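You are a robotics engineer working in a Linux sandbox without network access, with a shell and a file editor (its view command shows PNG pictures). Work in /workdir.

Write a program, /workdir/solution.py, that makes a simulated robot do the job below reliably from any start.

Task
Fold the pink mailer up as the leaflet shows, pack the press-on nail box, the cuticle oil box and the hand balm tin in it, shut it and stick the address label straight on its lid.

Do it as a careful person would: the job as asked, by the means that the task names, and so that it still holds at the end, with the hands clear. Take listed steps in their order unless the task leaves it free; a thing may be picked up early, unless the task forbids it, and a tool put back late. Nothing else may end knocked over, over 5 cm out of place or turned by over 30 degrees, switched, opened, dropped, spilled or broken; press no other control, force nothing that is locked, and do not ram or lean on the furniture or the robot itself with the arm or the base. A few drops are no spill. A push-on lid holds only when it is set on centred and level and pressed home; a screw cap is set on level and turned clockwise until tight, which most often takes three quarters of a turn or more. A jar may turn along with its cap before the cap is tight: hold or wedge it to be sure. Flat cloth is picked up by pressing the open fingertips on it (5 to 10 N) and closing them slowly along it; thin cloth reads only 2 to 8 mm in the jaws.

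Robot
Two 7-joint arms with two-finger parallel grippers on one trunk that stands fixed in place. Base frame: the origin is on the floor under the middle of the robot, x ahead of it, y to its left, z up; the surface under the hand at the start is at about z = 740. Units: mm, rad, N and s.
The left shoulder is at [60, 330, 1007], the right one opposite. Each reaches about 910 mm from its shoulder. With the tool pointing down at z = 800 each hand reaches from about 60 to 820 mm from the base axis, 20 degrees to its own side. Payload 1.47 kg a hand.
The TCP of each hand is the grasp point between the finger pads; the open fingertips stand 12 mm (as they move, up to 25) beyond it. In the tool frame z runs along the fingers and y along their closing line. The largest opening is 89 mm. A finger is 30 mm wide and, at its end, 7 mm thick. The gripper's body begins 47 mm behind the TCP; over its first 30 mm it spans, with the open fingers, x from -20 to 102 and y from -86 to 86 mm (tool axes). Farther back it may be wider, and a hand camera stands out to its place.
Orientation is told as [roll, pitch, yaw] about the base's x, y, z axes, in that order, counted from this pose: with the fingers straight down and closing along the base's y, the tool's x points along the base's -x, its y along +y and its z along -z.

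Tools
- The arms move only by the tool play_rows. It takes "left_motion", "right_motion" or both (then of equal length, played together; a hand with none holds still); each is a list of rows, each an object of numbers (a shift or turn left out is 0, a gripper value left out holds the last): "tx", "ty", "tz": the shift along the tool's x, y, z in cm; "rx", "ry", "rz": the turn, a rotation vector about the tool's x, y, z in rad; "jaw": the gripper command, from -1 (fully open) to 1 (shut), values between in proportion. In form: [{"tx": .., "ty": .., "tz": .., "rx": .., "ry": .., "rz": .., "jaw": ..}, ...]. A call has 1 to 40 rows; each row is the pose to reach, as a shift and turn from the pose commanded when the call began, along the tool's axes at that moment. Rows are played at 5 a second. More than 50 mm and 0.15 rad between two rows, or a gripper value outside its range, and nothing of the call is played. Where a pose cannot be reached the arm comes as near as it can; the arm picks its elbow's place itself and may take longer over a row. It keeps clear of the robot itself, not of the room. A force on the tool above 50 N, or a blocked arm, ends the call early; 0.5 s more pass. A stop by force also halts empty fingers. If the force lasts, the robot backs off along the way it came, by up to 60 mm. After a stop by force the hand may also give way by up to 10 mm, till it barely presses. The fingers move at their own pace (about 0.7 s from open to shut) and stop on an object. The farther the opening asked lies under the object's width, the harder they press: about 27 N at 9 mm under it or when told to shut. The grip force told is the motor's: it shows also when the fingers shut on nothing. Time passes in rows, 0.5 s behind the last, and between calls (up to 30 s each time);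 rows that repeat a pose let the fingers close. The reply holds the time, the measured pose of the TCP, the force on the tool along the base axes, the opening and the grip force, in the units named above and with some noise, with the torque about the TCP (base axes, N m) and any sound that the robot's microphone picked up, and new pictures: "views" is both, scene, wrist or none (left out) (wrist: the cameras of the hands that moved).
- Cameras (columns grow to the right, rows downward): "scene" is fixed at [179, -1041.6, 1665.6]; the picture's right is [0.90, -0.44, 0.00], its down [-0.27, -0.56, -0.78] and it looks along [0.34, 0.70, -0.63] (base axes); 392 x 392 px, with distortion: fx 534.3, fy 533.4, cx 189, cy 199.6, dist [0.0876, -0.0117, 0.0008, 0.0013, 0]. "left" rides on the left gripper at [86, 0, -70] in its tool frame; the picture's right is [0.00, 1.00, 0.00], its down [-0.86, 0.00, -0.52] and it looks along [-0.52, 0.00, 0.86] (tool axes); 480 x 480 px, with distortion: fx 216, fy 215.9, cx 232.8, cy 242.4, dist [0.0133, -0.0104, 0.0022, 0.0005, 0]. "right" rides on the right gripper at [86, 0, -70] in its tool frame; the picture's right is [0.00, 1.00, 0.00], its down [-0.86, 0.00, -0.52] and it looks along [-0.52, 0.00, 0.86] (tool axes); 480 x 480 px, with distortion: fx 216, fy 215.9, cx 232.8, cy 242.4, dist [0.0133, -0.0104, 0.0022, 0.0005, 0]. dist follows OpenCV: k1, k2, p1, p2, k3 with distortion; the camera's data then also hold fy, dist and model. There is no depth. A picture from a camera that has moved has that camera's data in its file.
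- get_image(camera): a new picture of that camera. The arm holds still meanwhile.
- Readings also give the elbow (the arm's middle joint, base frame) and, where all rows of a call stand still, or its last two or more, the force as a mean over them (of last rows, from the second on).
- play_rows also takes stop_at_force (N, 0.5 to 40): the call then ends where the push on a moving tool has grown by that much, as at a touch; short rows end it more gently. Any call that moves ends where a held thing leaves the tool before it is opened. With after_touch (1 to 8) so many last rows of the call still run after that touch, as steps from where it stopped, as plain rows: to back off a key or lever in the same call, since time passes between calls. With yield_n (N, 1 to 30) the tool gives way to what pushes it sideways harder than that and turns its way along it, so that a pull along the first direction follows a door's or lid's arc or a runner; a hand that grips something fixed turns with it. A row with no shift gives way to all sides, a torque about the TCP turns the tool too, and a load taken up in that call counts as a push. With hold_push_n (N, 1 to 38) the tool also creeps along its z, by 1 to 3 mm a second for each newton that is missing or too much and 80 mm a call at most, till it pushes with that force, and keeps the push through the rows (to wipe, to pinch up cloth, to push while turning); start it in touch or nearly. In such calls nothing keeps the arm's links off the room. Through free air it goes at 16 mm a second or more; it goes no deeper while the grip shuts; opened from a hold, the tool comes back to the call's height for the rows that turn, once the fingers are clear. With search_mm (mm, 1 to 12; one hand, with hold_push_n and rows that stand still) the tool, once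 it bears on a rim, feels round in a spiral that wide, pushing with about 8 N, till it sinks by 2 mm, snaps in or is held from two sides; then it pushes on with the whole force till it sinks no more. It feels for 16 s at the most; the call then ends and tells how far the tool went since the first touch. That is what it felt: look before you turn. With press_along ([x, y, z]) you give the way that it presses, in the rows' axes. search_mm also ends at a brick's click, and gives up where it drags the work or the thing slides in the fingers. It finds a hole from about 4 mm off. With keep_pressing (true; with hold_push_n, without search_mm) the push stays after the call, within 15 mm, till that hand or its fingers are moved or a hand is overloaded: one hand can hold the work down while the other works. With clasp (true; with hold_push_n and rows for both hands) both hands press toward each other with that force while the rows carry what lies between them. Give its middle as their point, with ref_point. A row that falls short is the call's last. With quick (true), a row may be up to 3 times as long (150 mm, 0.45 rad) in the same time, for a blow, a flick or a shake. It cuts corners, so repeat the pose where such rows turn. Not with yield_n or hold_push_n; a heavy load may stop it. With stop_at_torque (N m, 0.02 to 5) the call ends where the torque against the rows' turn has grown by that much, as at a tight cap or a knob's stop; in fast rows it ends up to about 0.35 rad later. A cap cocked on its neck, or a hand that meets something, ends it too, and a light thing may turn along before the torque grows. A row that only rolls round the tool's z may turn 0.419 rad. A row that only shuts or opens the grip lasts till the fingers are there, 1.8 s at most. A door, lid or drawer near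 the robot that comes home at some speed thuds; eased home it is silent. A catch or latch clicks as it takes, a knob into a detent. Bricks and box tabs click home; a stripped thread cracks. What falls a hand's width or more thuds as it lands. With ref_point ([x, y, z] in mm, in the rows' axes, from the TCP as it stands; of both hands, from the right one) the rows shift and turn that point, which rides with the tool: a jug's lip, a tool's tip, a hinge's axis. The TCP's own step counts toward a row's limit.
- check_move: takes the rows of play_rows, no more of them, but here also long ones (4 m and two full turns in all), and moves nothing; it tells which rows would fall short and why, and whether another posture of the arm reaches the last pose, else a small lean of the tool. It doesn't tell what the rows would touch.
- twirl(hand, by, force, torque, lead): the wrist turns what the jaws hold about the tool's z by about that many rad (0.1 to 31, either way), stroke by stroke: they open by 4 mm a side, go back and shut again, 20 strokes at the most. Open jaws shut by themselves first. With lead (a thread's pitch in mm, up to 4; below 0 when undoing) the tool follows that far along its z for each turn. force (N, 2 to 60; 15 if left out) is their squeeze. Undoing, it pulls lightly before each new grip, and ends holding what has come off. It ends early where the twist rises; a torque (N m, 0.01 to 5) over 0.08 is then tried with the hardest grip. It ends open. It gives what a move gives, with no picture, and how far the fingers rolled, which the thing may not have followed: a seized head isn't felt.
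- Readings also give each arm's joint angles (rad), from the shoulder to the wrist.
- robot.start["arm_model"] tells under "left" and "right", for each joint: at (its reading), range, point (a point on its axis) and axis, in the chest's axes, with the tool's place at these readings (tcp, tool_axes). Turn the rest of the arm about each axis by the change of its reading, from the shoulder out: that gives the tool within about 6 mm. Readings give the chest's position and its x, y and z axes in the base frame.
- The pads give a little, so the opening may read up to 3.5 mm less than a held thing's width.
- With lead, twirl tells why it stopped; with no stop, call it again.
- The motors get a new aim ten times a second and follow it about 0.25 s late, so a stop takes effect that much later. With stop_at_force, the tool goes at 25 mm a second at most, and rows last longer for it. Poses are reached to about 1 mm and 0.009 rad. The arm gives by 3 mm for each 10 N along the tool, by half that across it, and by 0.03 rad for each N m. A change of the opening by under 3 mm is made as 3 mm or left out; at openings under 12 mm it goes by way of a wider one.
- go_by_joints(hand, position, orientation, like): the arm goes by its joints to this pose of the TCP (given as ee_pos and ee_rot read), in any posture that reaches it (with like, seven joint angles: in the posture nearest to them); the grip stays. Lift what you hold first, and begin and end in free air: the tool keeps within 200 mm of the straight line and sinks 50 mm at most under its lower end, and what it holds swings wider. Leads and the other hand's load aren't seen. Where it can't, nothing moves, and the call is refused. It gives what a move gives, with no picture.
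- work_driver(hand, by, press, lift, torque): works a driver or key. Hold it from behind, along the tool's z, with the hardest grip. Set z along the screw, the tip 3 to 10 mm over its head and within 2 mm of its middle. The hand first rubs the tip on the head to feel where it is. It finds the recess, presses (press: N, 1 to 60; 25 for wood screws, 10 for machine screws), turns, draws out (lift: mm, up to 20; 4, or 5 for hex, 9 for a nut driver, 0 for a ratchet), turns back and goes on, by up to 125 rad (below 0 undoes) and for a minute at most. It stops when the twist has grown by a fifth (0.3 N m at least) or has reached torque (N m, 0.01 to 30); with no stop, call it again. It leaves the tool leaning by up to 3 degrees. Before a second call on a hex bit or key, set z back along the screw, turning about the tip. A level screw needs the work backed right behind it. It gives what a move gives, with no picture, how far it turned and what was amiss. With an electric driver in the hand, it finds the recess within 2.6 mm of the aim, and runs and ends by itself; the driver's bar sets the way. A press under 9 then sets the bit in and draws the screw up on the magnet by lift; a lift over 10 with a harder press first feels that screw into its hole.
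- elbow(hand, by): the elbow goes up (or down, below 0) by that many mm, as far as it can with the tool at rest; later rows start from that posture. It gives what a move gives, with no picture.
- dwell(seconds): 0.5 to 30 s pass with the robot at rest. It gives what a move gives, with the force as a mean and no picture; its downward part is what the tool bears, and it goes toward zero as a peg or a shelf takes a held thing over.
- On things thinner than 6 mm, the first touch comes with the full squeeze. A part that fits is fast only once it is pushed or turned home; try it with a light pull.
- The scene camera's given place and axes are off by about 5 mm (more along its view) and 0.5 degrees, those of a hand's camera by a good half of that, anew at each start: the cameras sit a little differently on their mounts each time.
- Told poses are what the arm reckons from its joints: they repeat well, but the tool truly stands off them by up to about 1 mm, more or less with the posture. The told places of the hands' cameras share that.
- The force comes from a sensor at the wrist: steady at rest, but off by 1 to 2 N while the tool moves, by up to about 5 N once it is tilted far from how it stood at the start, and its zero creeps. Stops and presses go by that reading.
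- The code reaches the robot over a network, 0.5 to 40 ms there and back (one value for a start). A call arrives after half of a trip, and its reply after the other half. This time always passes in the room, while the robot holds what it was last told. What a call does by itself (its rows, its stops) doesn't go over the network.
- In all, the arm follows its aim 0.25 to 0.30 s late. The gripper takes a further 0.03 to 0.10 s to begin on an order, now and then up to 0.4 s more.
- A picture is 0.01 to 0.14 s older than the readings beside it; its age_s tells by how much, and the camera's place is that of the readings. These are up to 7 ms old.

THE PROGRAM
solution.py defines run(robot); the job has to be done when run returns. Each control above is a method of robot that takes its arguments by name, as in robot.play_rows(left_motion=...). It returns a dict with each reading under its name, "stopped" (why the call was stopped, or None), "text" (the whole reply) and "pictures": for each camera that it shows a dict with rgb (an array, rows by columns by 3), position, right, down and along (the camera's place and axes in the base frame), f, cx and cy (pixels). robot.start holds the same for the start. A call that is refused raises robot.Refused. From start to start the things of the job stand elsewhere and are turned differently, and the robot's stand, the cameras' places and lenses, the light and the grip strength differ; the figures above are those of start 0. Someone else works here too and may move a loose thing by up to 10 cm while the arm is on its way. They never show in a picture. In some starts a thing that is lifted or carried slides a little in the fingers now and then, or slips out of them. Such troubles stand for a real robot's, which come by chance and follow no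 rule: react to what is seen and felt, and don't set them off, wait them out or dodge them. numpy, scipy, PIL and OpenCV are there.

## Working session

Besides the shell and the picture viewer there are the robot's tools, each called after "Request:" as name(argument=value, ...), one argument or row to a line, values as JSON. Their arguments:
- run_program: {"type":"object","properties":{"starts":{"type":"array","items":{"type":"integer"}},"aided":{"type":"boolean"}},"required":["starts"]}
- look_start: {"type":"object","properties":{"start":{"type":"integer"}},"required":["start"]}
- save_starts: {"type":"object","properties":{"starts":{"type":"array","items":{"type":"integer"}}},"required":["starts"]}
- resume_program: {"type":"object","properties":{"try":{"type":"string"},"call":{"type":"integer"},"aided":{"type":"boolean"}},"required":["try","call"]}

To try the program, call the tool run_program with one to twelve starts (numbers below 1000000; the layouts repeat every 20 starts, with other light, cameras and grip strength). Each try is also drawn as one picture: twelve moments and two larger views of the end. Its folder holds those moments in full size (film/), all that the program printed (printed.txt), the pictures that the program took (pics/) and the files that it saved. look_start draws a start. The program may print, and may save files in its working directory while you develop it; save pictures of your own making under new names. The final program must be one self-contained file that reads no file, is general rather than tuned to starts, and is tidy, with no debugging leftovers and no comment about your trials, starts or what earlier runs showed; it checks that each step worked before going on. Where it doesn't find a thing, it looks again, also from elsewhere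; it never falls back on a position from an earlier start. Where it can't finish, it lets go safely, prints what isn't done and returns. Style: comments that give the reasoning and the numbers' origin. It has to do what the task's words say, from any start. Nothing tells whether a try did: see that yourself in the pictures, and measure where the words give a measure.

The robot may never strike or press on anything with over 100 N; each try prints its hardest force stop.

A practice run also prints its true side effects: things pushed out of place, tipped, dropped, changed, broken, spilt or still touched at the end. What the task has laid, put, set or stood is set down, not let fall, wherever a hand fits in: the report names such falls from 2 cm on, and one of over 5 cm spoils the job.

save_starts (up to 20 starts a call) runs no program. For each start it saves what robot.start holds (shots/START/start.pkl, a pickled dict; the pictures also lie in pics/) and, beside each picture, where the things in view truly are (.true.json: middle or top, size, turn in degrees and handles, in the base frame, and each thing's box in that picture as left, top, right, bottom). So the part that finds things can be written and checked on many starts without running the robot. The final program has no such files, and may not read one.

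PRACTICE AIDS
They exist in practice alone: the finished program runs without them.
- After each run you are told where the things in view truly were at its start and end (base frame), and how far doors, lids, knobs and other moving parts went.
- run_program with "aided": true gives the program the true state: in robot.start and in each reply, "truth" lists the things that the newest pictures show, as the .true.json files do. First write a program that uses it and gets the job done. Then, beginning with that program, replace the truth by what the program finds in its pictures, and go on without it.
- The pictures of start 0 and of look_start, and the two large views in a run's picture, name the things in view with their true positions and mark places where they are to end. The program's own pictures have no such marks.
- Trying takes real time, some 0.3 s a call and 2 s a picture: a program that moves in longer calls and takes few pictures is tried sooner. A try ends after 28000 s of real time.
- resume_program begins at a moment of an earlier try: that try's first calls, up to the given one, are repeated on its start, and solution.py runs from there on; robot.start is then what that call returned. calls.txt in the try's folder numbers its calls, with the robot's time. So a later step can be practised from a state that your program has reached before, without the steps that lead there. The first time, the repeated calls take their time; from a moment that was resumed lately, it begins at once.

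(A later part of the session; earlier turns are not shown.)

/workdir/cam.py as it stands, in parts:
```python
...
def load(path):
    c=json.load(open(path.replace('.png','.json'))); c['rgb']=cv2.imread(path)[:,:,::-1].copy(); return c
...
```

View /workdir/v/a.png

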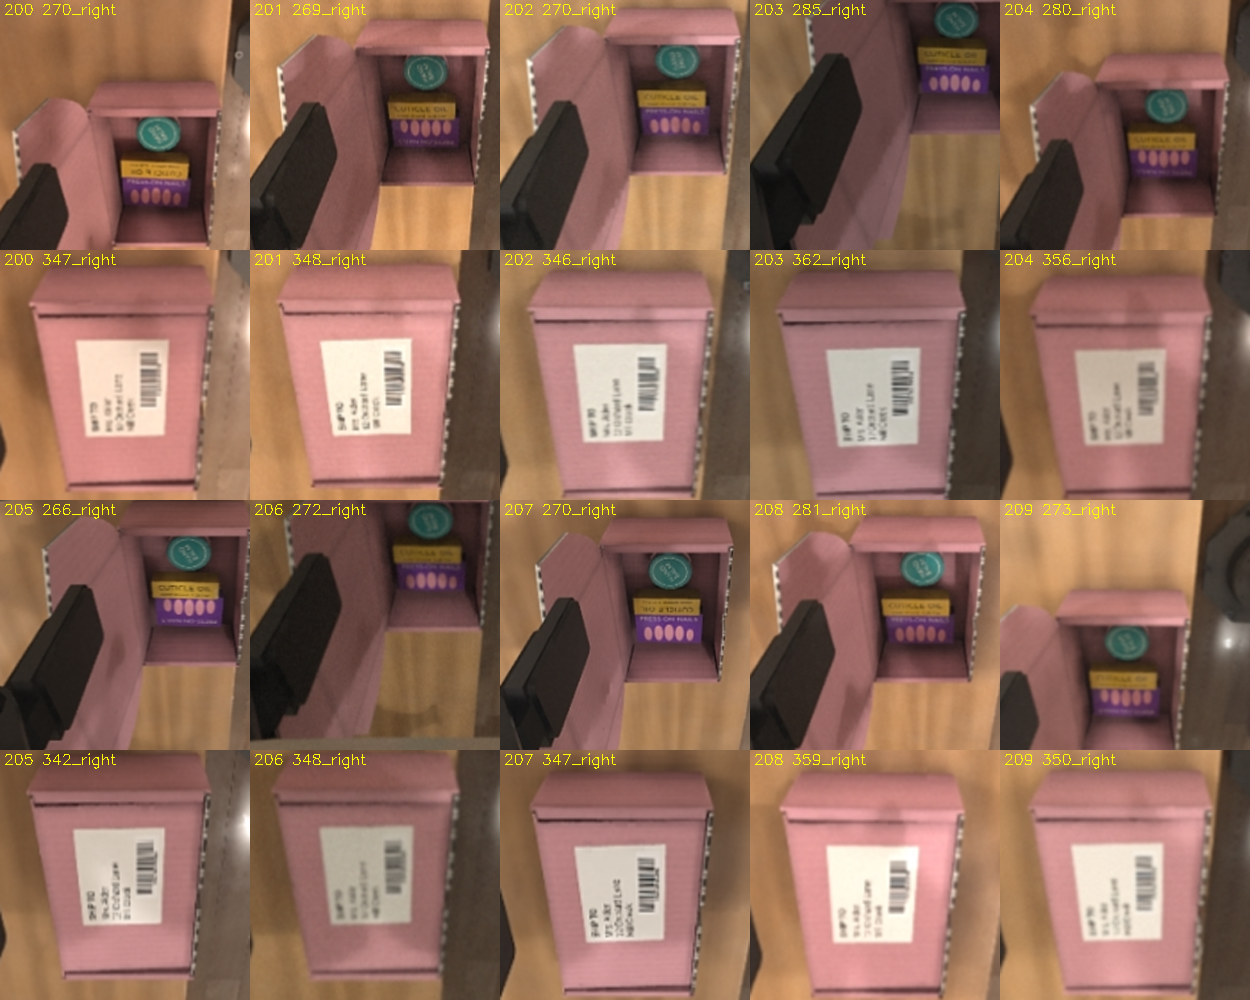

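```bash
cd /workdir; python3 - <<'E'
import cv2,numpy as np,glob,json
rows=[]
for run,idx in (('106_start199',(210,214,222)),('107_start208',(213,217,224)),('107_start204',(210,214,223)),('107_start203',(249,261,267))):
    t=[]
    for i in idx:
        f=glob.glob('runs/%s/pics/%03d_left.png'%(run,i))[0]; im=cv2.resize(cv2.imread(f),(300,300),interpolation=cv2.INTER_AREA)
        print(run,i,np.round(json.load(open(f[:-4]+'.json'))['position']))
        cv2.putText(im,run[-3:]+' %d'%i,(3,14),0,0.5,(0,255,255),1); t.append(im)
    rows.append(np.vstack(t))
cv2.imwrite('v/a.png',np.hstack(rows))
E
grep -n "" runs/107_start203/calls.txt | sed -n 212,232p | cut -d: -f2 | tr '\n' ';'; echo; sed -n 183,196p runs/107_start204/calls.txt | tr '\n' ';'
```

```text
106_start199 210 [ 313.  -53. 1021.]
106_start199 214 [494.  88. 935.]
106_start199 222 [476. 106. 935.]
107_start208 213 [ 356.  -10. 1020.]
107_start208 217 [472. 110. 935.]
107_start208 224 [470.  88. 936.]
107_start204 210 [ 350.  -68. 1022.]
107_start204 214 [644. 127. 935.]
107_start204 223 [635. 113. 935.]
107_start203 249 [631. 233. 939.]
107_start203 261 [634. 237. 936.]
107_start203 267 [579. 213. 936.]
212 387.5 s get_image;213 389.3 s play_rows;214 391.1 s play_rows;215 392.8 s play_rows;216 394.5 s play_rows;217 395.4 s play_rows;218 397.8 s play_rows;219 397.8 s get_image;220 397.9 s get_image;221 399.4 s play_rows;222 402.3 s play_rows;223 402.3 s get_image;224 405.3 s play_rows;225 405.3 s get_image;226 405.3 s get_image;227 407.0 s play_rows;228 409.5 s play_rows;229 409.5 s get_image;230 410.7 s play_rows;231 412.3 s play_rows;232 414.2 s play_rows;
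183 351.7 s get_image;184 351.8 s get_image;185 354.1 s play_rows;186 358.8 s play_rows;187 358.8 s get_image;188 360.0 s play_rows;189 361.5 s play_rows;190 363.3 s play_rows;191 364.2 s play_rows;192 368.1 s play_rows;193 368.1 s get_image;194 371.1 s play_rows;195 373.3 s play_rows;196 375.7 s play_rows;
```

View /workdir/v/a.png

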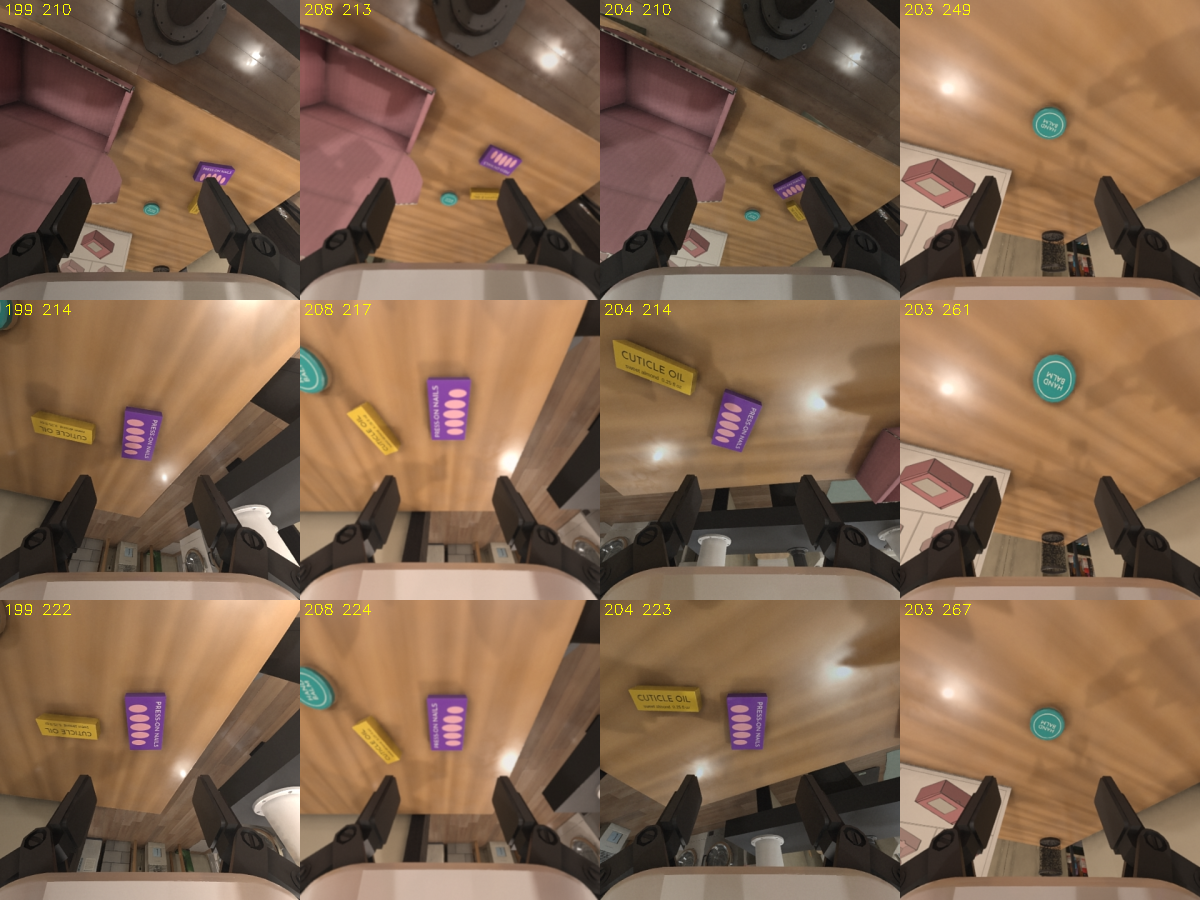

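```bash
cd /workdir; cmp solution.py runs/107_start209/solution.py && echo "same as tested"; grep -nE "open\(|pickle|truth|DEV|log\(|TODO|trial|earlier run|start [0-9]" solution.py; grep -n "print(\|^import\|^from" solution.py; python3 -m pyflakes solution.py 2>&1 | head -5; awk 'length>120' solution.py | wc -l
```

```text
same as tested
8:import re
9:from contextlib import suppress
10:from functools import partial
11:from typing import NamedTuple, Optional
13:import cv2
14:import numpy as np
15:from scipy.spatial.transform import Rotation
1754:            print(f"Could not {name}: {trouble}.")
1763:            print(f"Not done: {', '.join(name for name, _ in STEPS[number:])}.")
python3.13: No module named pyflakes
0
```

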